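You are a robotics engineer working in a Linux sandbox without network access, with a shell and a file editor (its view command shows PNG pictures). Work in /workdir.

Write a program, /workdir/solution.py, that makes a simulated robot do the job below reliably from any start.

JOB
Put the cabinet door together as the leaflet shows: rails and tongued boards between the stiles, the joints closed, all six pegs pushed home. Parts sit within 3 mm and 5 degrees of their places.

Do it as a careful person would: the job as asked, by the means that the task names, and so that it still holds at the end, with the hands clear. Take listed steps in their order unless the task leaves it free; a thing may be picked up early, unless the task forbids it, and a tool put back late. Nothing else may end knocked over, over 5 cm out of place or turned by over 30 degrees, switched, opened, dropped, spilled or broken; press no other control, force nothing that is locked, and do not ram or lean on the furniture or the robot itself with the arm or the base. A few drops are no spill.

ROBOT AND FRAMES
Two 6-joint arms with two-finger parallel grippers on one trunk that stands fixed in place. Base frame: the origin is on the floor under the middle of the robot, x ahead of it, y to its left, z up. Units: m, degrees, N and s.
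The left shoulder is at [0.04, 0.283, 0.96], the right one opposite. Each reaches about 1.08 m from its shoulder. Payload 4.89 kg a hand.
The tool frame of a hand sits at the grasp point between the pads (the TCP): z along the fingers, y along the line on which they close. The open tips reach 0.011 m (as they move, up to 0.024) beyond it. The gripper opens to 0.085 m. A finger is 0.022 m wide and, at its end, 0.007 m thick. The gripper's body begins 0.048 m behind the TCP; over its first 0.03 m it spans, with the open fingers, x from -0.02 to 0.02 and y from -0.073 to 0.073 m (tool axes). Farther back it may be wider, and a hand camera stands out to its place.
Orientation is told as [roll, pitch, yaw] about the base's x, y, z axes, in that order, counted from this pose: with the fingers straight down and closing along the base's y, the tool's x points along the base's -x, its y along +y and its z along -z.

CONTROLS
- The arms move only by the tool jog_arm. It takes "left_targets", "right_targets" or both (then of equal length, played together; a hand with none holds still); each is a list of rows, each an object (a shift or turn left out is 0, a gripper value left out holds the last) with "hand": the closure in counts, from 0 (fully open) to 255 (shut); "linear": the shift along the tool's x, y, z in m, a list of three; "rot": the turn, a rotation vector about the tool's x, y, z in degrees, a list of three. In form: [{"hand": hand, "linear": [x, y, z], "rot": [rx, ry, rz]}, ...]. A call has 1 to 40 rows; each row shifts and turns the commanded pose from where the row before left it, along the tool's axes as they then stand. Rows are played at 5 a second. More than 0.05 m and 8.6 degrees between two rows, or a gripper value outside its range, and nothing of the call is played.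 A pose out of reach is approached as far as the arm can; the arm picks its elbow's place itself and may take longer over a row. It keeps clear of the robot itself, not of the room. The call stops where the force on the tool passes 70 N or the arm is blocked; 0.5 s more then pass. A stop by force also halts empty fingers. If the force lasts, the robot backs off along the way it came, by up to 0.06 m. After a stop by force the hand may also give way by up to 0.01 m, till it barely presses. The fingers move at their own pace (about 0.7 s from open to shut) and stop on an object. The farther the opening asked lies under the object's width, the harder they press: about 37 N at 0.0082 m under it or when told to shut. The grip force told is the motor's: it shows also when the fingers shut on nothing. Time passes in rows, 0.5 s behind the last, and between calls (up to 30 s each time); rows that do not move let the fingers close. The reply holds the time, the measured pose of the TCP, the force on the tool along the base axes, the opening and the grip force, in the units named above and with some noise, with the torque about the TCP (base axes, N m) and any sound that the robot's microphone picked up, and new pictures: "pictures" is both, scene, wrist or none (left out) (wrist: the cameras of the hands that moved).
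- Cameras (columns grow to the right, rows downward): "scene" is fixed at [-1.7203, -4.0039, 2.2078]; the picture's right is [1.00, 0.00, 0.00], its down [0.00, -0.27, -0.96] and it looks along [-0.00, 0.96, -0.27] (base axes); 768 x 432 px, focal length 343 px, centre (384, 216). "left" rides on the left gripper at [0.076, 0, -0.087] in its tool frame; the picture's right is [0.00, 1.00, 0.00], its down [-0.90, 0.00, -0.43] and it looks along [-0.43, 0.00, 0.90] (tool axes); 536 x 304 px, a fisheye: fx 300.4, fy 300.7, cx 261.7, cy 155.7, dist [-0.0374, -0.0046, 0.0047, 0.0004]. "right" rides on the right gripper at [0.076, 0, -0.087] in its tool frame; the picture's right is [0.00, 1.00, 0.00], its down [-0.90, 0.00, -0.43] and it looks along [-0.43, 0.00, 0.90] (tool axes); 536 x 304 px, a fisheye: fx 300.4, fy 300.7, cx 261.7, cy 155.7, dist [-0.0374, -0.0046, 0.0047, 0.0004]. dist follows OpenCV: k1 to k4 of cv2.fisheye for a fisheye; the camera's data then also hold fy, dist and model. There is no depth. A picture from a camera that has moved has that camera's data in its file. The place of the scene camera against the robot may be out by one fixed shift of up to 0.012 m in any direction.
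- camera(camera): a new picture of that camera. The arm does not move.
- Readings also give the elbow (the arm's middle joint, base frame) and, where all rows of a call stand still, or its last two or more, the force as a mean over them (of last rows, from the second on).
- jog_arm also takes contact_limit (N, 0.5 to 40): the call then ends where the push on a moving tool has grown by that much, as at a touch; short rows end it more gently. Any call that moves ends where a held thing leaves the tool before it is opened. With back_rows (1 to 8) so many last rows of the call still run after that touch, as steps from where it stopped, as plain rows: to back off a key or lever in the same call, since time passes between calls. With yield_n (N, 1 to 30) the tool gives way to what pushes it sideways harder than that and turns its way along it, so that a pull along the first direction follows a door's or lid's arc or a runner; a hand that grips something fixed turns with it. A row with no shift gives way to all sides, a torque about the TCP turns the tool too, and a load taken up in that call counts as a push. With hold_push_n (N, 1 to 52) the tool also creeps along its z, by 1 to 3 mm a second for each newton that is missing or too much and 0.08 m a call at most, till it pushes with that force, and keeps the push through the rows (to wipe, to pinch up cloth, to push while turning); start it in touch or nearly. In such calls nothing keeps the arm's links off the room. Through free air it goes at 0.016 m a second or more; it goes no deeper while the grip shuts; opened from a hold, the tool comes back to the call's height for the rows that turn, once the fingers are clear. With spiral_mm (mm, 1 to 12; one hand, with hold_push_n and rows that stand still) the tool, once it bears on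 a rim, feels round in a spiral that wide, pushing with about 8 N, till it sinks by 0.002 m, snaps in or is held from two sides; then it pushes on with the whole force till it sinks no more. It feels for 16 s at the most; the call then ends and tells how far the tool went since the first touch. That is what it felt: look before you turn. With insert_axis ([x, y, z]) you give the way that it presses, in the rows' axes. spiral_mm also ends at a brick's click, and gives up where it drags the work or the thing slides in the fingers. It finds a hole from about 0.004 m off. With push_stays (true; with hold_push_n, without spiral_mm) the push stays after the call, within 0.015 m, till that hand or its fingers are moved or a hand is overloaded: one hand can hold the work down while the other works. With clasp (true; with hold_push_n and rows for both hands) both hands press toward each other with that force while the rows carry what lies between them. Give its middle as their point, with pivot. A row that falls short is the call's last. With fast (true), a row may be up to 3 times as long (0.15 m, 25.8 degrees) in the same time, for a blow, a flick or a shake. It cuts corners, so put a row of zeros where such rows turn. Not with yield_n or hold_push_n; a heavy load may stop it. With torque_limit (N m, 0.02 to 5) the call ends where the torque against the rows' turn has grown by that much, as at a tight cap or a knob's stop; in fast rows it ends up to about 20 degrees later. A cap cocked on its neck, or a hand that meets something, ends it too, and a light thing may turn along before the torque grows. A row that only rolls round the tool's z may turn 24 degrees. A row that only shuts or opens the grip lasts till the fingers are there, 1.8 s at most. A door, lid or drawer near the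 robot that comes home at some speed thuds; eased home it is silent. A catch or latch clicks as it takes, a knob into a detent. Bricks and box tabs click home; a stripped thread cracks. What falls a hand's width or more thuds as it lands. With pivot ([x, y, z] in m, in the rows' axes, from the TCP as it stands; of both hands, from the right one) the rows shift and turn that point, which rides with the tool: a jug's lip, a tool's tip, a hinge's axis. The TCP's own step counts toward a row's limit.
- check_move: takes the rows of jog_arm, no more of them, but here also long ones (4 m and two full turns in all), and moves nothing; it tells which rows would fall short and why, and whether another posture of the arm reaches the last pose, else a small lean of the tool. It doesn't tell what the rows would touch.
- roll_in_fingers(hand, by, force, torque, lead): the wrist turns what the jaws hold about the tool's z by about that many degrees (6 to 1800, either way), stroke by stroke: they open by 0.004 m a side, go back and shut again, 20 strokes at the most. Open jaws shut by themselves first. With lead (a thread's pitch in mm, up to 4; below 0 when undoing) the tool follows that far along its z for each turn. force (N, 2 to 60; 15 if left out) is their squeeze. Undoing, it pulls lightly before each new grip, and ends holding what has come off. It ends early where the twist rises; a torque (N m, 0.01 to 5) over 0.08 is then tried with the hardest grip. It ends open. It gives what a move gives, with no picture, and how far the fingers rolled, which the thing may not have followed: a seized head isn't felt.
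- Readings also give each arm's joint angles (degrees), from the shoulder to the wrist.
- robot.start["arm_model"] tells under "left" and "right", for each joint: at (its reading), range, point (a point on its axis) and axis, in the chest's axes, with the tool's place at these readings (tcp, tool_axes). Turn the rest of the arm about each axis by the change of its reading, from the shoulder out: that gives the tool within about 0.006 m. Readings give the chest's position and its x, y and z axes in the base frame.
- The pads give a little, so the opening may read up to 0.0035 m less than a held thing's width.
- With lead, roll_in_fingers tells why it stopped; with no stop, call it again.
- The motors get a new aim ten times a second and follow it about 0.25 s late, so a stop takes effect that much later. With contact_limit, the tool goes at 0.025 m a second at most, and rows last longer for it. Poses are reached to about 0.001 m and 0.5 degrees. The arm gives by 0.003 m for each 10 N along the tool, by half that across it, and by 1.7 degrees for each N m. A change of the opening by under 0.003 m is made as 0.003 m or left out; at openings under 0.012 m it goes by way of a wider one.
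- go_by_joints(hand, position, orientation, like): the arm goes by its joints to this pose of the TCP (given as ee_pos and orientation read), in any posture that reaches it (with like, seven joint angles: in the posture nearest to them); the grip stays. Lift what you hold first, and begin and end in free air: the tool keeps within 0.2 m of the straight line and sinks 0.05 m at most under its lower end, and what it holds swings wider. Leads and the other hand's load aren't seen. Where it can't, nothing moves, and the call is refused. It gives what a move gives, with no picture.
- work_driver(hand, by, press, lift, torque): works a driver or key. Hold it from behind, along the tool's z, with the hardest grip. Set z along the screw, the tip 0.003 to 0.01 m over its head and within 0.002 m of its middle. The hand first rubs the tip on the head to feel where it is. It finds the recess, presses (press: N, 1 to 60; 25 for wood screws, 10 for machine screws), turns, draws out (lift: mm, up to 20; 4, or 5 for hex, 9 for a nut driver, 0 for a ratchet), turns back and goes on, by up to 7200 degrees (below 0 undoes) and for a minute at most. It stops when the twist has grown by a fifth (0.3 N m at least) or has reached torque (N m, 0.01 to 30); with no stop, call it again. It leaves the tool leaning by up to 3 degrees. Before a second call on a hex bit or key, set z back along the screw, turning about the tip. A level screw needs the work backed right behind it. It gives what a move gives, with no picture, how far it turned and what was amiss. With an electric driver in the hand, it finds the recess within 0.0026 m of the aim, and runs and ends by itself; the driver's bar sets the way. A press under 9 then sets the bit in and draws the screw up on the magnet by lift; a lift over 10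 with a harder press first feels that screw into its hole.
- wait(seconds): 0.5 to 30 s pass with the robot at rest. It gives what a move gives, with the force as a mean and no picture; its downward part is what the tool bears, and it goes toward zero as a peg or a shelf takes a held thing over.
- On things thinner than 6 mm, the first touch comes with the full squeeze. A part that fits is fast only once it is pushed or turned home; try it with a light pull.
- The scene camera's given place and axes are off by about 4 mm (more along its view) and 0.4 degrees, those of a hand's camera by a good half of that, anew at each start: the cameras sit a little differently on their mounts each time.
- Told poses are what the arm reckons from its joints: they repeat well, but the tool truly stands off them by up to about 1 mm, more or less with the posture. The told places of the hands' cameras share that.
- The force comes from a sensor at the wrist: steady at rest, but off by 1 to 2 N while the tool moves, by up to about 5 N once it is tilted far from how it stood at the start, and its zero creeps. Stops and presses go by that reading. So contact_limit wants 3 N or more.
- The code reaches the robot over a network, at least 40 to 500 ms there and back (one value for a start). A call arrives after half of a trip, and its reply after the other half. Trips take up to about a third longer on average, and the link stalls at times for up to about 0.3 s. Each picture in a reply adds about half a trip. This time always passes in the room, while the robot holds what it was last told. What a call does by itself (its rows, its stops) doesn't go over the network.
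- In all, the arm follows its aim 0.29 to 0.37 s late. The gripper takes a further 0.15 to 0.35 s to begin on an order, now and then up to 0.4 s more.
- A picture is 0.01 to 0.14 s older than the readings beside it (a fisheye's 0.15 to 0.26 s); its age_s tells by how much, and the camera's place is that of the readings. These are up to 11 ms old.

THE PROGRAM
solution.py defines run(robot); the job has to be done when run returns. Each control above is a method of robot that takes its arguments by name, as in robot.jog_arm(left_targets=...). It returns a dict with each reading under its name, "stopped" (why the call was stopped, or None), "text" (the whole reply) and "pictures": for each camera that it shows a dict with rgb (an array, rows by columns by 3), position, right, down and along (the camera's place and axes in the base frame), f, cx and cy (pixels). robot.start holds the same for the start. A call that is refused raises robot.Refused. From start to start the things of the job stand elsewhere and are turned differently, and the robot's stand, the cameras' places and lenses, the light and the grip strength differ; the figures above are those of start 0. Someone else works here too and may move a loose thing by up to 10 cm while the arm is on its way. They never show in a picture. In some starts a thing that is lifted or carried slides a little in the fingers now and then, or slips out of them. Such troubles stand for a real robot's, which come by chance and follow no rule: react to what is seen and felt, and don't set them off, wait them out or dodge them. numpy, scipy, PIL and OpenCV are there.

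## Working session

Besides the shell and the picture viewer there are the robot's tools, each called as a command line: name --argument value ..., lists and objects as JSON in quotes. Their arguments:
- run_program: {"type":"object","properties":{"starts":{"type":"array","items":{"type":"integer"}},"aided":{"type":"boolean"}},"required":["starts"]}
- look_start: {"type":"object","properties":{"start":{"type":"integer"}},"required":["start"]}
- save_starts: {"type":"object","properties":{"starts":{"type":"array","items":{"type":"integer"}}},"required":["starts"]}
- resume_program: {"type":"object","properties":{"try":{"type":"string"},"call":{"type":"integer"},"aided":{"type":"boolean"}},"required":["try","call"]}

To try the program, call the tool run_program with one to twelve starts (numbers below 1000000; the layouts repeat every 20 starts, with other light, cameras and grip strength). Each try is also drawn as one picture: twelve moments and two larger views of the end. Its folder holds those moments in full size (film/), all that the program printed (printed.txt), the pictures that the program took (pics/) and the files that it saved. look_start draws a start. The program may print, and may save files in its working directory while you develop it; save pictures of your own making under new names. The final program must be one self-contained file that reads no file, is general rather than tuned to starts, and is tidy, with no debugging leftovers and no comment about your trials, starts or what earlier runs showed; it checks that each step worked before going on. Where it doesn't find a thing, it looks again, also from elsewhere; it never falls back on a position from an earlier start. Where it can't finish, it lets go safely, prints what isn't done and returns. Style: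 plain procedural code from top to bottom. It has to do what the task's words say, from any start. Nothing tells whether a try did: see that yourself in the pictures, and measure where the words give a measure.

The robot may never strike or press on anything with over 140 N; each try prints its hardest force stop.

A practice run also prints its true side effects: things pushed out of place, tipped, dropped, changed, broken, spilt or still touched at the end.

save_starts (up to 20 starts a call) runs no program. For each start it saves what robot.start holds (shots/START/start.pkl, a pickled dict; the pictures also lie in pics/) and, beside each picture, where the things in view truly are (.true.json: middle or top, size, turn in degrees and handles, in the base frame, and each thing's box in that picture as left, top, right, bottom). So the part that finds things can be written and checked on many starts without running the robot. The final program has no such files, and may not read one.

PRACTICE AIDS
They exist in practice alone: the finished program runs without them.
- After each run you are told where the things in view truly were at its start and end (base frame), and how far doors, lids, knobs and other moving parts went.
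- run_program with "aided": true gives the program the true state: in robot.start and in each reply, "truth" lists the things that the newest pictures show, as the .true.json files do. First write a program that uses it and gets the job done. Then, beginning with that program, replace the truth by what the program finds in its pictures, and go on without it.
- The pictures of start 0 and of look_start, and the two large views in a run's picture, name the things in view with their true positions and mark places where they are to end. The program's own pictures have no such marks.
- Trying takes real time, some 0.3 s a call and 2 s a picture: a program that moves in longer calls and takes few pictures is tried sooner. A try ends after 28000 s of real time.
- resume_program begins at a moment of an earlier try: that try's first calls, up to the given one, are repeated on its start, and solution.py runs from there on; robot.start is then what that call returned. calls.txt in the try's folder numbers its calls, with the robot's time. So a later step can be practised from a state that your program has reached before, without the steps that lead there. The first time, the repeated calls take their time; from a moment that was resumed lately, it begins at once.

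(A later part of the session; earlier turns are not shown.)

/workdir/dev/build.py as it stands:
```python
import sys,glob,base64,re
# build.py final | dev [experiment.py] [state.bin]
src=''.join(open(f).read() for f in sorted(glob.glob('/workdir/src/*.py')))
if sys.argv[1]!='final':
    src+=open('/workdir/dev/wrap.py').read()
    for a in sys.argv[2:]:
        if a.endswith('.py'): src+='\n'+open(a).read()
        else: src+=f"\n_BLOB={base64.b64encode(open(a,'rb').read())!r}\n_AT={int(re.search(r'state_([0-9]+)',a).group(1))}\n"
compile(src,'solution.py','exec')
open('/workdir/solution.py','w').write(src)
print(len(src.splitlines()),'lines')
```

```bash
cd /workdir && cat src/70_pegs.py src/90_run.py; cat dev/e3.py dev/e2.py dev/at.py dev/lib.py dev/ed.py
```

```text
# ---------------------------------------------------------------- pegs

PEG_HOLES = [(x, y) for y in (HOLE_Y, 0.164 - HOLE_Y) for x in JOINTS]
STILE_TOP, HOLE_DEPTH, PEG_OPENING = 0.022, 0.019, 0.021
# Where the tip of a peg feels for its hole, along the tool's x and y.
FEELING = np.array([(0, 0), (1.7, 0), (-1.7, 0), (0, 1.6), (0, -1.6), (2, 1.8), (-2, -1.8), (2, -1.8), (-2, 1.8),
                    (3.6, 0), (-3.6, 0), (5.5, 0), (-5.5, 0)]) / 1000


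def standing(top, yaw):
    """The frame of a peg that stands with its top at this point."""
    axes = turn(yaw) @ [[0, 0, -1], [0, 1, 0], [1, 0, 0]]
    return make_frame(top - axes @ [PEG_LENGTH / 2, 0, PEG_WIDTH / 2], axes)


def peg_grasp(lean):
    """The tool's pose, in a peg's frame, that takes it by its top end with the fingers so far off its axis."""
    frame = tool_frame(np.zeros(3), 0, lean)
    frame[:3, 3] = -0.007 * UP - frame[:3, 2] * (finger_reach(PEG_WIDTH) - 0.006)
    return np.linalg.inv(standing(np.zeros(3), 0)) @ frame


def over_peg(hand, top, grasp):
    """The tool's pose at a standing peg, turned away from its arm."""
    return standing(top, bearing(top - ARM_BASE[hand])) @ grasp


def slot_top(slot):
    return to_world(parts_of("peg block")[0].pose, [slot, 0, PEG_TOP_IN_BLOCK])


def hole_top(hole, depth):
    """Where the top of a peg is that sits so deep in a hole."""
    return to_world(S.door.pose, [*hole, STILE_TOP + PEG_LENGTH - depth])


def plan_peg(hole):
    """The hand, the slot and the grasp with which a peg gets to this hole most nearly upright."""
    for lean in np.arange(0, 45, 5) * DEGREE:
        grasp, options = peg_grasp(lean), []
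        for hand, slot in itertools.product(HANDS, S.slots):
            frames = np.array([over_peg(hand, top, grasp) for top in (slot_top(slot), hole_top(hole, 0))])
            room = min(slack(hand, frames).min(), slack(hand, shifted(frames, HOVER * UP)).min())
            options.append((min(room, 0.03), -np.linalg.norm(slot_top(slot) - hole_top(hole, 0)), hand, slot))
        room, _, hand, slot = max(options)
        if room > 0.008:
            return hand, slot, grasp
    raise Trouble("no arm gets from the pegs to the hole")


def draw_peg(hole):
    """Draws a peg for this hole out of the block."""
    block, (hand, slot, grasp) = parts_of("peg block")[0], plan_peg(hole)
    hover_over(block, hand, over_peg(hand, slot_top(slot), grasp))
    frame = over_peg(hand, slot_top(slot), grasp)
    close_in(hand, frame, PEG_OPENING)
    land(hand, frame)
    set_fingers(hand, SHUT)
    if abs(opening(hand) - PEG_WIDTH) > 0.003:
        let_go(hand, PEG_OPENING)
        raise Trouble("the fingers missed the peg")
    S.slots.remove(slot)
    block.boxes = boxes_of("peg block")[:1] + [post(x, 0, 0.006, PEG_TOP_IN_BLOCK) for x in S.slots]
    take_hold(hand, new_part("peg", (*slot_top(slot)[:2], 0)), grasp @ np.linalg.inv(frame) @ tool_pose(hand))
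    follow(hand, line(hand, S.aim[hand], shifted(S.aim[hand], 0.02 * UP), 0.004), None)


def probe(hand, frame):
    """Bears down lightly with the held peg from just over a pose, and tells how far below that pose it got."""
    go(hand, shifted(frame, 0.003 * UP), 0.006)
    land(hand, shifted(frame, 0.003 * UP))
    go(hand, shifted(frame, -0.0052 * UP), 0.002)
    depth = frame[2, 3] - tool_pose(hand)[2, 3]
    if depth < 0.0013:
        go(hand, shifted(frame, 0.003 * UP), 0.004)
    return depth


def start_peg(hand, hole):
    """Takes the held peg to a hole and sets it in as deep as the grip will push it.

    A touch beside the hole tells the height of the rim. If the peg then does not sink, it tries round about.
    """
    grasp, beside = S.held[hand].grasp, (hole[0] - np.copysign(0.013, hole[0] + 0.01), hole[1])
    travel(hand, over_peg(hand, hole_top(hole, -0.03), grasp))
    relocate_door([take_view(hand)])
    over_hole = over_peg(hand, hole_top(hole, 0), grasp)
    if touch_down(hand, shifted(over_hole, hole_top(beside, 0) - hole_top(hole, 0))) and holds(hand):
        over_hole[2, 3] = tool_pose(hand)[2, 3]
        go(hand, shifted(S.aim[hand], 0.004 * UP))
        for x, y in FEELING:
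            frame = shifted(over_hole, turn(bearing(over_hole[:3, 1])) @ [y, x, 0])
            if probe(hand, frame) >= 0.0013 and holds(hand):
                go(hand, shifted(frame, (0.002 - HOLE_DEPTH) * UP), 0.002, contact_limit=15)
                S.pegs[hole] = (tool_pose(hand) - over_hole)[:3, 3] * [1, 1, 0]
                S.door.boxes.append(post(*hole, 0.006, STILE_TOP + PEG_LENGTH))
                go(hand, shifted(S.aim[hand], (tool_pose(hand) - S.aim[hand])[2, 3] * UP))
                return let_go(hand, PEG_OPENING)
    follow(hand, line(hand, S.aim[hand], shifted(S.aim[hand], 0.03 * UP), 0.006), None)
    raise Trouble("the peg did not find its hole")


def press_peg(hole, force):
    """Finds a peg's top with the shut finger tips, pushes straight down on it, and tells how deep it then sits."""
    top, options = hole_top(hole, 0) + S.pegs[hole], []
    for lean, hand in itertools.product((0, 14, 22, 30), sorted(HANDS, key=lambda h: np.linalg.norm(top - S.aim[h][:3, 3]))):
        toward = bearing(top - ARM_BASE[hand])
        frame = tip_pose(top, toward, lean * DEGREE, toward)
        options.append((min(slack(hand, frame), slack(hand, shifted(frame, HOVER * UP)), 0.01), hand, frame))
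    _, hand, frame = max(options, key=lambda option: option[0])
    travel(hand, shifted(frame, 0.005 * UP), SHUT)
    idle, shift = tool_force(hand), np.zeros(3)
    go(hand, shifted(frame, -(HOLE_DEPTH + 0.005) * UP), 0.002, contact_limit=4)
    for _ in range(16):
        push, (*drift, height) = tool_force(hand) - idle, (tool_pose(hand) - frame)[:3, 3]
        if push[2] > force - 3 or height < -HOLE_DEPTH - 0.003 or np.hypot(*drift) > 0.0035:
            break
        shift[:2] += 0.00015 * push[:2] - 0.7 * np.array(drift)
        shift[2] = (S.aim[hand] - frame)[2, 3] - 0.0005 * min(force - push[2], 12)
        go(hand, shifted(frame, shift), 0.003)
    relaxed = shifted(frame, height * UP)
    move(hand, line(hand, S.aim[hand], relaxed, 0.006) + line(hand, relaxed, shifted(frame, 0.02 * UP), 0.01))
    return -height


def set_peg(hole):
    """Puts a peg into a hole and pushes it home."""
    if hole not in S.pegs:
        if not any(S.held.values()):
            draw_peg(hole)
        start_peg(max(HANDS, key=holds), hole)
    depth = press_peg(hole, 50)
    if depth < HOLE_DEPTH - 0.0008:
        depth = press_peg(hole, 60)
    if abs(depth - HOLE_DEPTH) > 0.0025:
        raise Trouble("the peg is not home")
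    S.door.boxes[-1] = post(*hole, 0.006, STILE_TOP + PEG_LENGTH - depth)


# ---------------------------------------------------------------- the job

def begin(robot):
    S.robot, S.reading = robot, robot.start
    S.bench, S.mount = 0.74, {hand: np.zeros(6) for hand in HANDS}
    S.aim, S.doubt, S.held, S.backing = {}, {}, {hand: None for hand in HANDS}, None
    for hand in HANDS:
        reset_aim(hand)
    S.ahead = bearing(S.aim["left"][:3, 3] + S.aim["right"][:3, 3])
    S.hub, S.middle = (depth * heading(S.ahead) + S.bench * UP for depth in (0.6, 0.82))
    S.obstacles = np.zeros(MAP_SHAPE, np.uint8)
    S.parts = [new_part(kind, (0, 0, 0)) for kind in SIZE for _ in range(COUNT[kind])]
    for part in S.parts:
        part.lost = True
    S.door = parts_of("plain stile")[0]
    S.steps = [(kind, seat) for kind in SEATS for seat in SEATS[kind]]
    S.slots, S.holes, S.pegs = list(SLOTS), list(PEG_HOLES), {}


def free_hands(keep=()):
    """Notes what has slipped, sets down what is still held unless it is of a kind to keep, and takes the hands off the door."""
    for hand, held in S.held.items():
        if held and not (holds(hand) and held.part.kind in keep):
            held.part.pose, held.part.lost = pose_in_hand(hand), True
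            S.parts = parts_but(held.part) + [held.part]
            if holds(hand):
                height = transform(S.aim[hand], held.points)[:, 2].min() - S.bench
                go(hand, shifted(S.aim[hand], -height * UP), 0.004, contact_limit=7)
                let_go(hand, opening(hand) + 0.01)
            S.held[hand] = None
        stand_back(hand)


def attempt(step, *details):
    """Does a step. After trouble it frees the hands, looks the place over, finds what is missing and tries again."""
    scene = None
    for tries_left in range(11, -1, -1):
        try:
            if scene is not None:
                free_hands(keep=["peg"])
                update(views_of(scene, 0.3), S.parts)
            find_lost()
            return step(*details)
        except Trouble as trouble:
            if not tries_left:
                raise
            print(f"{trouble}; trying again")
            scene = S.scene


def assemble():
    survey()
    choose_site()
    attempt(lay_stile)
    while S.steps:
        kind, seat = S.steps[0]
        attempt(fit_part, kind, seat)
        S.steps.pop(0)
        if kind == "board" and abs(seat[0]) < 0.07:
            attempt(square_rails)
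    while S.holes:
        attempt(set_peg, S.holes[0])
        S.holes.pop(0)


def run(robot):
    begin(robot)
    try:
        assemble()
        print("The door is together, and all six pegs are home.")
    except (Trouble, robot.Refused) as trouble:
        kinds = [kind for kind, _ in S.steps] + ["peg"] * len(S.holes)
        print(f"Stopped: {trouble}. Not fitted:", ", ".join(f"{kinds.count(kind)} x {kind}" for kind in dict.fromkeys(kinds)))
        free_hands()
    for hand in HANDS:
        with contextlib.suppress(Trouble):
            park(hand)
def rows_for(hand, frames):
    rows, aim = [], S.aim[hand]
    for frame in frames:
        step, aim = np.linalg.inv(aim) @ frame, frame
        rows.append({"linear": step[:3, 3].round(7).tolist(), "rot": Rotation.from_matrix(step[:3, :3]).as_rotvec(degrees=True).round(5).tolist()})
    return rows
def _main(robot):
    begin(robot)
    x = -0.048
    for shift, blean in ((0, 27), (0, 41), (0.03, 27), (0.03, 41), (0.015, 34), (0, 15)):
        bf = shifted(finger_pose(x - shift, -0.022, blean * DEGREE, BACKING_WIDTH), -0.01 * outward())
        park("right")
        travel("left", shifted(bf, 0.06 * UP), BACKING_WIDTH); go("left", bf, 0.01)
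        for lean in (8, 24, 32):
            fs = [shifted(finger_pose(x, face, lean * DEGREE, 0.02, TENON_TIP), 0.03 * UP) for face in np.arange(0.26, 0.04, -0.01)]
            fs = [f for f in fs if slack("right", f) > 0]
            r = robot.r.check_move(right_targets=rows_for("right", [shifted(fs[0], 0.05 * UP)] + fs))
            gaps = [round(arm_gap("right", [f], [bf]) * 1000) for f in fs]
            _log("EXP", shift, blean, lean, gaps, "|", r["text"][:400].replace("\n", " "))
        go("left", shifted(bf, 0.06 * UP))
def _main(robot):
    begin(robot)
    for hole, off in zip(PEG_HOLES, ((-1.0, 0), (-1.7, 0), (1.0, 0), (1.7, 0), (0, 1.5))):
        draw_peg(hole); hand = max(HANDS, key=holds); grasp = S.held[hand].grasp
        move(hand, [S.aim[hand]], None)
        travel(hand, over_peg(hand, hole_top(hole, -0.03), grasp))
        relocate_door([take_view(hand)]); reset_aim(hand)
        f0 = over_peg(hand, hole_top(hole, 0), grasp); ax = f0[:3, :3] * [-1, 1, -1]
        f0 = shifted(f0, ax @ [off[0] / 1000, off[1] / 1000, 0])
        go(hand, shifted(f0, 0.003 * UP), 0.006); idle = tool_force(hand); take_view(hand)
        _log("EXP", hole, off)
        for d in (0, 1.5, 3, 5, 7, 9, 12, 15, 18, 22, 26):
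            go(hand, shifted(f0, -d / 1000 * UP), 0.002)
            _log("EXP   cmd", d, "pos", np.round((tool_pose(hand) - f0)[:3, 3] @ ax * 1000, 1), "F", np.round((tool_force(hand) - idle) @ ax, 1), "M", np.round(np.array(S.reading[hand + "_moment"]) @ ax, 2))
            if (tool_force(hand) - idle)[2] > 35 or (tool_pose(hand) - f0)[2, 3] < -0.0175: break
        take_view(hand)
        go(hand, shifted(f0, (tool_pose(hand) - f0)[2, 3] * UP), 0.004)
        S.door.boxes.append(post(*hole, 0.006, 0.055)); let_go(hand, PEG_OPENING); take_view(hand)
# helpers: picture + logged pose for a match line
exec(open('/workdir/dev/lib.py').read())
import os
def state_before(run,n):
    fs=[f for f in sorted(glob.glob(run+'/state_*.bin')) if int(re.search(r'state_(\d+)',f).group(1))<=n]
    load(fs[-1]); return fs[-1]
def calls_matching(run,pat):
    out=[];n=0
    for l in open(run+'/log.txt'):
        m=re.match(r'(\d+) ',l)
        if m:n=int(m.group(1))
        if re.search(pat,l): out.append((n,l.strip()))
    return out
def pic_at(run,n,width=OPEN):
    c=[c for c in cams(run) if c[0]<=n][-1]; return picview(c[2],width)
def pose_of(line):
    m=re.search(r'\[([-\d.]+), ([-\d.]+), ([-\d.]+)\]',line); x,y,a=map(float,m.groups()); return np.array([x,y,np.radians(a)])
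def grid_im(ims,cols):
    ims=list(ims)
    while len(ims)%cols: ims.append(np.zeros_like(ims[0]))
    return np.vstack([np.hstack(ims[i:i+cols]) for i in range(0,len(ims),cols)])
import glob,sys,pickle,time,zlib
import numpy as np
src=''.join(open(f).read() for f in sorted(glob.glob('/workdir/src/*.py')))
exec(compile(src,'all','exec'),globals())
np.set_printoptions(precision=4,suppress=True,linewidth=200)
def load(path):
    made={}
    def dec(v):
        if type(v) is tuple and len(v)==3 and type(v[0]) is str and v[0]=="__part__": return made.setdefault(v[1],Part(**v[2]))
        if type(v) is list: return [dec(x) for x in v]
        return v
    for k,v in pickle.loads(zlib.decompress(open(path,'rb').read())).items(): setattr(S,k,dec(v))
def draw(view,parts,sc=2,reach=0.002):
    im=cv2.resize(view.rgb.astype(np.uint8)[...,::-1].copy(),None,fx=sc,fy=sc,interpolation=cv2.INTER_CUBIC)
    cs,_=cv2.findContours(cv2.resize(1-view.clear,None,fx=sc,fy=sc),cv2.RETR_LIST,cv2.CHAIN_APPROX_NONE); cv2.drawContours(im,cs,-1,(255,128,0),1)
    for p in parts:
        pts,nr=visible_outline(view,p,parts)
        off,sl,f=find_edges(view,pts,nr,reach)
        for q,o,ff in zip(project(view,pts),off,f):
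            cv2.circle(im,tuple(np.round((q+0.5)*sc-0.5).astype(int).tolist()),1,(0,255,0) if ff and abs(o)<1 else (0,0,255),-1)
    return im[::-1,::-1].copy()
def topview(views=None,half=0.65,step=0.0025):
    grid=plane_grid(S.middle,half,step,0)
    im=np.full(grid.shape,90,np.uint8) if views is None else np.clip(np.exp(np.nan_to_num(mosaic(views,grid)))-10,0,255).astype(np.uint8)[...,::-1].copy()
    h=height_map(S.parts)[map_cells(grid)]
    for m,c in ((h==255,(0,0,255)),((h>0)&(h<255),(0,255,0)),(S.off_bench[map_cells(grid)]==0,(255,255,0))):
        cs,_=cv2.findContours(m.astype(np.uint8),cv2.RETR_LIST,cv2.CHAIN_APPROX_NONE); cv2.drawContours(im,cs,-1,c,1)
    return im.transpose(1,0,2)[::-1,::-1].copy()
import json
from PIL import Image
def picview(path,width=OPEN):
    j=json.load(open(path+'.json')); hand=path.split('_')[-1]
    j['rgb']=np.array(Image.open(path+'.png').convert('RGB'))
    A=np.array([j['right'],j['down'],j['along']])
    M=np.array([[0,1,0],[-0.9,0,-0.43],[-0.43,0,0.9]]); M/=np.linalg.norm(M,axis=1,keepdims=True)
    R=A.T@M
    frame=make_frame(np.array(j['position'])-R@CAMERA,R)
    return make_view(j,hand,frame,width)
import re
def cams(run):
    """[(call, stack, path)]"""
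    fs=sorted(glob.glob(run+'/pics/*[ft|ht]t.png'),key=lambda f:int(f.split('/')[-1].split('_')[0])); fs=[f for f in fs if f.endswith(('left.png','right.png'))]
    ls=[l.split() for l in open(run+'/log.txt') if ' camera ' in l]
    return [(int(l[0]),l[1],f[:-4]) for l,f in zip(ls,fs[len(fs)-len(ls):])]
def rect(v,pose,x0,x1,y0,y1,step,z):
    xs=np.arange(x0,x1,step); ys=np.arange(y1,y0,-step)
    g=to_world(pose,np.stack(np.broadcast_arrays(xs[None],ys[:,None],z),-1))
    u,w=np.moveaxis(project(v,g).astype(np.float32),-1,0)
    return cv2.remap(v.rgb[...,::-1].copy(),u,w,cv2.INTER_CUBIC).clip(0,255).astype(np.uint8)
def sub(f,a,b):
    f='/workdir/'+f; s=open(f).read(); assert s.count(a)==1,(f,a,s.count(a)); open(f,'w').write(s.replace(a,b))
def swap(f,name,new):
    """replace top-level def name by new text"""
    import re
    f='/workdir/'+f; s=open(f).read()
    m=re.search(r'^(@[^\n]*\n)?def '+name+r'\(.*?(?=^\S|\Z)',s,re.S|re.M) if False else None
    lines=s.split('\n'); i=next(k for k,l in enumerate(lines) if l.startswith('def '+name+'(')); j=i+1
    while j<len(lines) and (lines[j]=='' or lines[j][0] in ' )'): j+=1
    lines[i:j]=(new.strip('\n').split('\n')+['','']) if new.strip() else []
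    if j>=len(s.split('\n')) and new.strip(): lines.append('')
    open(f,'w').write('\n'.join(lines))
```

```bash
cd /workdir && python3 dev/build.py dev && nproc
```

```text
1933 lines
2
```

run_program --starts '[114,117,113,121,123,125,126,128]'

```text
start 114: the program ran to its end; ended at 1279 s after 609 calls; force stops 0; side effects: none; picture: runs/035_start114/film.png
truly, at the start (base frame, m): plain door stile middle [0.944, -0.053, 0.751], turned -103.0 degrees; knobbed door stile middle [0.722, -0.104, 0.764], turned -100.0 degrees; door rail middle [0.86, 0.17, 0.751], turned -89.0 degrees; door rail middle [0.881, 0.247, 0.751], turned -101.0 degrees; door rail middle [0.86, 0.375, 0.751], turned -102.0 degrees; tongued board middle [0.75, -0.325, 0.749], turned -88.0 degrees; tongued board middle [0.747, -0.444, 0.749], turned -94.0 degrees; tongued board middle [0.908, -0.316, 0.749], turned -87.0 degrees; tongued board middle [0.977, -0.426, 0.749], turned -68.0 degrees; door peg middle [0.685, 0.382, 0.768], turned -82.0 degrees; door peg middle [0.69, 0.345, 0.768], turned -82.0 degrees; door peg middle [0.696, 0.307, 0.768], turned -82.0 degrees; door peg middle [0.701, 0.269, 0.768], turned -82.0 degrees; door peg middle [0.706, 0.232, 0.768], turned -82.0 degrees; door peg middle [0.712, 0.194, 0.768], turned -82.0 degrees; peg block middle [0.698, 0.288, 0.75], turned -82.0 degrees
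truly, at the end (base frame, m): plain door stile middle [0.649, -0.059, 0.751], turned 89.0 degrees; knobbed door stile middle [0.813, -0.062, 0.764], turned 89.0 degrees; door rail middle [0.734, 0.088, 0.751], turned -91.0 degrees; door rail middle [0.731, -0.06, 0.751], turned -91.0 degrees; door rail middle [0.727, -0.208, 0.751], turned -91.0 degrees; tongued board middle [0.729, -0.16, 0.749], turned -91.0 degrees; tongued board middle [0.733, 0.04, 0.749], turned -91.0 degrees; tongued board middle [0.73, -0.108, 0.749], turned -91.0 degrees; tongued board middle [0.732, -0.012, 0.749], turned -91.0 degrees; door peg middle [0.803, -0.21, 0.761], turned -119.0 degrees; door peg middle [0.807, -0.062, 0.761], turned -111.0 degrees; door peg middle [0.651, -0.207, 0.761], turned -116.0 degrees; door peg middle [0.655, -0.059, 0.761], turned -104.0 degrees; door peg middle [0.659, 0.089, 0.761], turned -90.0 degrees; peg block middle [0.698, 0.288, 0.75], turned -82.0 degrees
The door is together, and all six pegs are home.
calls 609 real 1362

start 117: the program ran to its end; ended at 1449 s after 694 calls; force stops 0; side effects: none; picture: runs/035_start117/film.png
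truly, at the start (base frame, m): plain door stile middle [0.941, -0.028, 0.751], turned -124.0 degrees; knobbed door stile middle [0.72, -0.053, 0.764], turned -85.0 degrees; door rail middle [0.893, 0.173, 0.751], turned -91.0 degrees; door rail middle [0.953, 0.248, 0.751], turned -92.0 degrees; door rail middle [0.899, 0.379, 0.751], turned 107.0 degrees; tongued board middle [0.758, -0.304, 0.749], turned -95.0 degrees; tongued board middle [0.786, -0.42, 0.749], turned -114.0 degrees; tongued board middle [0.949, -0.341, 0.749], turned -91.0 degrees; tongued board middle [0.974, -0.443, 0.749], turned -90.0 degrees; door peg middle [0.732, 0.356, 0.768], turned -92.0 degrees; door peg middle [0.731, 0.318, 0.768], turned -92.0 degrees; door peg middle [0.729, 0.28, 0.768], turned -92.0 degrees; door peg middle [0.728, 0.242, 0.768], turned -92.0 degrees; door peg middle [0.727, 0.204, 0.768], turned -92.0 degrees; door peg middle [0.726, 0.166, 0.768], turned -92.0 degrees; peg block middle [0.729, 0.261, 0.75], turned -92.0 degrees
truly, at the end (base frame, m): plain door stile middle [0.703, -0.057, 0.751], turned 88.0 degrees; knobbed door stile middle [0.867, -0.062, 0.764], turned 88.0 degrees; door rail middle [0.789, 0.088, 0.751], turned -92.0 degrees; door rail middle [0.785, -0.059, 0.751], turned -92.0 degrees; door rail middle [0.78, -0.207, 0.751], turned 88.0 degrees; tongued board middle [0.781, -0.159, 0.749], turned -91.0 degrees; tongued board middle [0.787, 0.041, 0.749], turned -92.0 degrees; tongued board middle [0.783, -0.107, 0.749], turned -92.0 degrees; tongued board middle [0.786, -0.011, 0.749], turned -91.0 degrees; door peg middle [0.856, -0.21, 0.761], turned -124.0 degrees; door peg middle [0.861, -0.062, 0.761], turned -114.0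 degrees; door peg middle [0.704, -0.205, 0.761], turned -122.0 degrees; door peg middle [0.708, -0.057, 0.761], turned -111.0 degrees; door peg middle [0.713, 0.09, 0.761], turned -99.0 degrees; peg block middle [0.729, 0.261, 0.75], turned -92.0 degrees
The door is together, and all six pegs are home.
calls 694 real 1535

start 113: the program ran to its end; ended at 1383 s after 576 calls; force stops 0; side effects: none; picture: runs/035_start113/film.png
truly, at the start (base frame, m): plain door stile middle [0.92, -0.097, 0.751], turned -74.0 degrees; knobbed door stile middle [0.697, -0.066, 0.764], turned -83.0 degrees; door rail middle [0.841, 0.17, 0.751], turned -85.0 degrees; door rail middle [0.862, 0.258, 0.751], turned -87.0 degrees; door rail middle [0.948, 0.364, 0.751], turned -103.0 degrees; tongued board middle [0.717, -0.302, 0.749], turned -105.0 degrees; tongued board middle [0.709, -0.416, 0.749], turned -76.0 degrees; tongued board middle [0.878, -0.329, 0.749], turned -91.0 degrees; tongued board middle [0.959, -0.431, 0.749], turned -116.0 degrees; door peg middle [0.662, 0.368, 0.768], turned -81.0 degrees; door peg middle [0.668, 0.331, 0.768], turned -81.0 degrees; door peg middle [0.674, 0.293, 0.768], turned -81.0 degrees; door peg middle [0.68, 0.256, 0.768], turned -81.0 degrees; door peg middle [0.686, 0.218, 0.768], turned -81.0 degrees; door peg middle [0.692, 0.181, 0.768], turned -81.0 degrees; peg block middle [0.677, 0.274, 0.75], turned -81.0 degrees
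truly, at the end (base frame, m): plain door stile middle [0.654, -0.059, 0.751], turned 89.0 degrees; knobbed door stile middle [0.819, -0.06, 0.764], turned 90.0 degrees; door rail middle [0.738, 0.088, 0.751], turned -91.0 degrees; door rail middle [0.737, -0.06, 0.751], turned -91.0 degrees; door rail middle [0.735, -0.208, 0.751], turned -91.0 degrees; tongued board middle [0.735, -0.16, 0.749], turned -90.0 degrees; tongued board middle [0.737, 0.04, 0.749], turned -91.0 degrees; tongued board middle [0.736, -0.108, 0.749], turned -91.0 degrees; tongued board middle [0.737, -0.012, 0.749], turned -91.0 degrees; door peg middle [0.811, -0.208, 0.761], turned -118.0 degrees; door peg middle [0.813, -0.06, 0.761], turned -108.0 degrees; door peg middle [0.659, -0.207, 0.761], turned -112.0 degrees; door peg middle [0.661, -0.059, 0.761], turned -100.0 degrees; door peg middle [0.662, 0.089, 0.761], turned -83.0 degrees; peg block middle [0.677, 0.275, 0.75], turned -81.0 degrees
The door is together, and all six pegs are home.
calls 576 real 1424

start 121: the program ran to its end; ended at 1106 s after 581 calls; force stops 0; side effects: none; picture: runs/035_start121/film.png
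truly, at the start (base frame, m): plain door stile middle [0.877, -0.043, 0.751], turned 119.0 degrees; knobbed door stile middle [0.685, -0.029, 0.764], turned -83.0 degrees; door rail middle [0.878, 0.207, 0.751], turned -103.0 degrees; door rail middle [0.929, 0.312, 0.751], turned -91.0 degrees; door rail middle [0.93, 0.392, 0.751], turned -83.0 degrees; tongued board middle [0.709, -0.27, 0.749], turned -91.0 degrees; tongued board middle [0.747, -0.396, 0.749], turned -69.0 degrees; tongued board middle [0.895, -0.263, 0.749], turned -96.0 degrees; tongued board middle [0.957, -0.389, 0.749], turned -61.0 degrees; door peg middle [0.701, 0.434, 0.768], turned -93.0 degrees; door peg middle [0.699, 0.396, 0.768], turned -93.0 degrees; door peg middle [0.697, 0.358, 0.768], turned -93.0 degrees; door peg middle [0.695, 0.32, 0.768], turned -93.0 degrees; door peg middle [0.693, 0.282, 0.768], turned -93.0 degrees; door peg middle [0.691, 0.244, 0.768], turned -93.0 degrees; peg block middle [0.696, 0.339, 0.75], turned -93.0 degrees
truly, at the end (base frame, m): plain door stile middle [0.657, -0.023, 0.751], turned 90.0 degrees; knobbed door stile middle [0.821, -0.024, 0.764], turned 90.0 degrees; door rail middle [0.74, 0.125, 0.751], turned -90.0 degrees; door rail middle [0.739, -0.023, 0.751], turned -90.0 degrees; door rail middle [0.738, -0.171, 0.751], turned -90.0 degrees; tongued board middle [0.738, -0.071, 0.749], turned -90.0 degrees; tongued board middle [0.739, 0.077, 0.749], turned -91.0 degrees; tongued board middle [0.738, -0.123, 0.749], turned -90.0 degrees; tongued board middle [0.739, 0.025, 0.749], turned -90.0 degrees; door peg middle [0.814, -0.172, 0.761], turned -134.0 degrees; door peg middle [0.815, -0.024, 0.761], turned -121.0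 degrees; door peg middle [0.816, 0.124, 0.761], turned -109.0 degrees; door peg middle [0.662, -0.171, 0.761], turned -125.0 degrees; door peg middle [0.663, -0.023, 0.761], turned -117.0 degrees; door peg middle [0.664, 0.126, 0.761], turned -104.0 degrees; peg block middle [0.696, 0.339, 0.75], turned -93.0 degrees
The door is together, and all six pegs are home.
calls 581 real 1235

start 123: the program ran to its end; ended at 1272 s after 587 calls; force stops 0; side effects: none; picture: runs/035_start123/film.png
truly, at the start (base frame, m): plain door stile middle [0.884, -0.019, 0.751], turned 42.0 degrees; knobbed door stile middle [0.664, -0.067, 0.764], turned -87.0 degrees; door rail middle [0.863, 0.166, 0.751], turned -90.0 degrees; door rail middle [0.888, 0.244, 0.751], turned -83.0 degrees; door rail middle [0.876, 0.374, 0.751], turned -60.0 degrees; tongued board middle [0.749, -0.341, 0.749], turned -87.0 degrees; tongued board middle [0.762, -0.459, 0.749], turned -101.0 degrees; tongued board middle [0.911, -0.268, 0.749], turned -97.0 degrees; tongued board middle [0.964, -0.459, 0.749], turned -85.0 degrees; door peg middle [0.724, 0.354, 0.768], turned -105.0 degrees; door peg middle [0.714, 0.317, 0.768], turned -105.0 degrees; door peg middle [0.704, 0.28, 0.768], turned -105.0 degrees; door peg middle [0.695, 0.243, 0.768], turned -105.0 degrees; door peg middle [0.685, 0.207, 0.768], turned -105.0 degrees; door peg middle [0.676, 0.17, 0.768], turned -105.0 degrees; peg block middle [0.7, 0.262, 0.75], turned -105.0 degrees
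truly, at the end (base frame, m): plain door stile middle [0.65, -0.058, 0.751], turned 90.0 degrees; knobbed door stile middle [0.814, -0.058, 0.764], turned 90.0 degrees; door rail middle [0.732, 0.09, 0.751], turned -90.0 degrees; door rail middle [0.732, -0.059, 0.751], turned -90.0 degrees; door rail middle [0.732, -0.206, 0.751], turned -90.0 degrees; tongued board middle [0.732, -0.107, 0.749], turned -90.0 degrees; tongued board middle [0.732, 0.041, 0.749], turned -90.0 degrees; tongued board middle [0.732, -0.158, 0.749], turned 90.0 degrees; tongued board middle [0.732, -0.011, 0.749], turned -90.0 degrees; door peg middle [0.808, -0.206, 0.761], turned -139.0 degrees; door peg middle [0.808, -0.059, 0.761], turned -129.0 degrees; door peg middle [0.656, -0.206, 0.761], turned -136.0 degrees; door peg middle [0.656, -0.058, 0.761], turned -124.0 degrees; door peg middle [0.656, 0.09, 0.761], turned -108.0 degrees; peg block middle [0.7, 0.262, 0.75], turned -105.0 degrees
The door is together, and all six pegs are home.
calls 587 real 1345

start 125: the program ran to its end; ended at 1389 s after 640 calls; force stops 0; side effects: none; picture: runs/035_start125/film.png
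truly, at the start (base frame, m): plain door stile middle [0.919, -0.062, 0.751], turned -94.0 degrees; knobbed door stile middle [0.782, -0.102, 0.764], turned 99.0 degrees; door rail middle [0.848, 0.163, 0.751], turned -94.0 degrees; door rail middle [0.829, 0.243, 0.751], turned -93.0 degrees; door rail middle [0.975, 0.38, 0.751], turned -83.0 degrees; tongued board middle [0.724, -0.332, 0.749], turned -81.0 degrees; tongued board middle [0.735, -0.457, 0.749], turned -77.0 degrees; tongued board middle [1.018, -0.308, 0.749], turned -107.0 degrees; tongued board middle [0.971, -0.446, 0.749], turned -91.0 degrees; door peg middle [0.666, 0.364, 0.768], turned -85.0 degrees; door peg middle [0.669, 0.326, 0.768], turned -85.0 degrees; door peg middle [0.673, 0.288, 0.768], turned -85.0 degrees; door peg middle [0.676, 0.251, 0.768], turned -85.0 degrees; door peg middle [0.68, 0.213, 0.768], turned -85.0 degrees; door peg middle [0.683, 0.175, 0.768], turned -85.0 degrees; peg block middle [0.674, 0.27, 0.75], turned -85.0 degrees
truly, at the end (base frame, m): plain door stile middle [0.653, -0.072, 0.751], turned 90.0 degrees; knobbed door stile middle [0.817, -0.073, 0.764], turned 90.0 degrees; door rail middle [0.737, 0.076, 0.751], turned -90.0 degrees; door rail middle [0.735, -0.072, 0.751], turned -90.0 degrees; door rail middle [0.734, -0.22, 0.751], turned -90.0 degrees; tongued board middle [0.735, -0.172, 0.749], turned -90.0 degrees; tongued board middle [0.736, 0.028, 0.749], turned 89.0 degrees; tongued board middle [0.735, -0.121, 0.749], turned -90.0 degrees; tongued board middle [0.736, -0.024, 0.749], turned -91.0 degrees; door peg middle [0.81, -0.221, 0.761], turned -120.0 degrees; door peg middle [0.811, -0.073, 0.761], turned -109.0 degrees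; door peg middle [0.658, -0.22, 0.761], turned -118.0 degrees; door peg middle [0.659, -0.072, 0.761], turned -105.0 degrees; door peg middle [0.661, 0.077, 0.761], turned -89.0 degrees; peg block middle [0.674, 0.27, 0.75], turned -85.0 degrees
The door is together, and all six pegs are home.
calls 640 real 1447

start 126: the program ran to its end; ended at 1143 s after 578 calls; force stops 1, the hardest at 70 N; side effects: none; picture: runs/035_start126/film.png
truly, at the start (base frame, m): plain door stile middle [0.91, -0.038, 0.751], turned 116.0 degrees; knobbed door stile middle [0.678, -0.052, 0.764], turned -90.0 degrees; door rail middle [0.909, 0.182, 0.751], turned -87.0 degrees; door rail middle [0.899, 0.29, 0.751], turned -87.0 degrees; door rail middle [0.971, 0.416, 0.751], turned -56.0 degrees; tongued board middle [0.735, -0.28, 0.749], turned -82.0 degrees; tongued board middle [0.748, -0.397, 0.749], turned -63.0 degrees; tongued board middle [0.899, -0.27, 0.749], turned -75.0 degrees; tongued board middle [0.945, -0.395, 0.749], turned -86.0 degrees; door peg middle [0.666, 0.372, 0.768], turned -78.0 degrees; door peg middle [0.674, 0.335, 0.768], turned -78.0 degrees; door peg middle [0.681, 0.298, 0.768], turned -78.0 degrees; door peg middle [0.689, 0.261, 0.768], turned -78.0 degrees; door peg middle [0.697, 0.224, 0.768], turned -78.0 degrees; door peg middle [0.705, 0.186, 0.768], turned -78.0 degrees; peg block middle [0.685, 0.279, 0.75], turned -78.0 degrees
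truly, at the end (base frame, m): plain door stile middle [0.652, -0.04, 0.751], turned 89.0 degrees; knobbed door stile middle [0.816, -0.042, 0.764], turned 89.0 degrees; door rail middle [0.735, 0.107, 0.751], turned -91.0 degrees; door rail middle [0.734, -0.041, 0.751], turned -91.0 degrees; door rail middle [0.732, -0.189, 0.751], turned -91.0 degrees; tongued board middle [0.732, -0.141, 0.749], turned -90.0 degrees; tongued board middle [0.734, 0.059, 0.749], turned -91.0 degrees; tongued board middle [0.733, -0.09, 0.749], turned -91.0 degrees; tongued board middle [0.734, 0.007, 0.749], turned -91.0 degrees; door peg middle [0.808, -0.19, 0.761], turned -118.0 degrees; door peg middle [0.81, -0.043, 0.761], turned -103.0 degrees; door peg middle [0.656, -0.189, 0.761], turned -91.0 degrees; door peg middle [0.658, -0.041, 0.761], turned -99.0 degrees; door peg middle [0.659, 0.107, 0.761], turned -86.0 degrees; peg block middle [0.685, 0.279, 0.75], turned -78.0 degrees
The door is together, and all six pegs are home.
calls 578 real 1227

start 128: the program ran to its end; ended at 1615 s after 709 calls; force stops 0; side effects: none; picture: runs/035_start128/film.png
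truly, at the start (base frame, m): plain door stile middle [1.014, -0.024, 0.751], turned -78.0 degrees; knobbed door stile middle [0.811, -0.003, 0.764], turned -95.0 degrees; door rail middle [0.924, 0.215, 0.751], turned -91.0 degrees; door rail middle [0.916, 0.285, 0.751], turned -96.0 degrees; door rail middle [0.93, 0.391, 0.751], turned -72.0 degrees; tongued board middle [0.763, -0.246, 0.749], turned -92.0 degrees; tongued board middle [0.856, -0.441, 0.749], turned -96.0 degrees; tongued board middle [0.982, -0.273, 0.749], turned -80.0 degrees; tongued board middle [0.944, -0.356, 0.749], turned -87.0 degrees; door peg middle [0.73, 0.398, 0.768], turned -76.0 degrees; door peg middle [0.739, 0.361, 0.768], turned -76.0 degrees; door peg middle [0.748, 0.324, 0.768], turned -76.0 degrees; door peg middle [0.757, 0.287, 0.768], turned -76.0 degrees; door peg middle [0.767, 0.25, 0.768], turned -76.0 degrees; door peg middle [0.776, 0.213, 0.768], turned -76.0 degrees; peg block middle [0.753, 0.306, 0.75], turned -76.0 degrees
truly, at the end (base frame, m): plain door stile middle [0.71, 0.003, 0.751], turned 76.0 degrees; knobbed door stile middle [0.869, -0.038, 0.764], turned 76.0 degrees; door rail middle [0.826, 0.126, 0.751], turned -104.0 degrees; door rail middle [0.79, -0.017, 0.751], turned -104.0 degrees; door rail middle [0.753, -0.161, 0.751], turned -104.0 degrees; tongued board middle [0.765, -0.114, 0.749], turned -104.0 degrees; tongued board middle [0.802, 0.03, 0.749], turned -104.0 degrees; tongued board middle [0.778, -0.064, 0.749], turned -104.0 degrees; tongued board middle [0.814, 0.08, 0.749], turned -104.0 degrees; door peg middle [0.827, -0.18, 0.761], turned -114.0 degrees; door peg middle [0.863, -0.036, 0.761], turned -104.0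 degrees; door peg middle [0.68, -0.142, 0.761], turned -107.0 degrees; door peg middle [0.716, 0.001, 0.761], turned -94.0 degrees; door peg middle [0.753, 0.145, 0.761], turned -80.0 degrees; peg block middle [0.753, 0.306, 0.75], turned -76.0 degrees
The door is together, and all six pegs are home.
calls 709 real 1604
```

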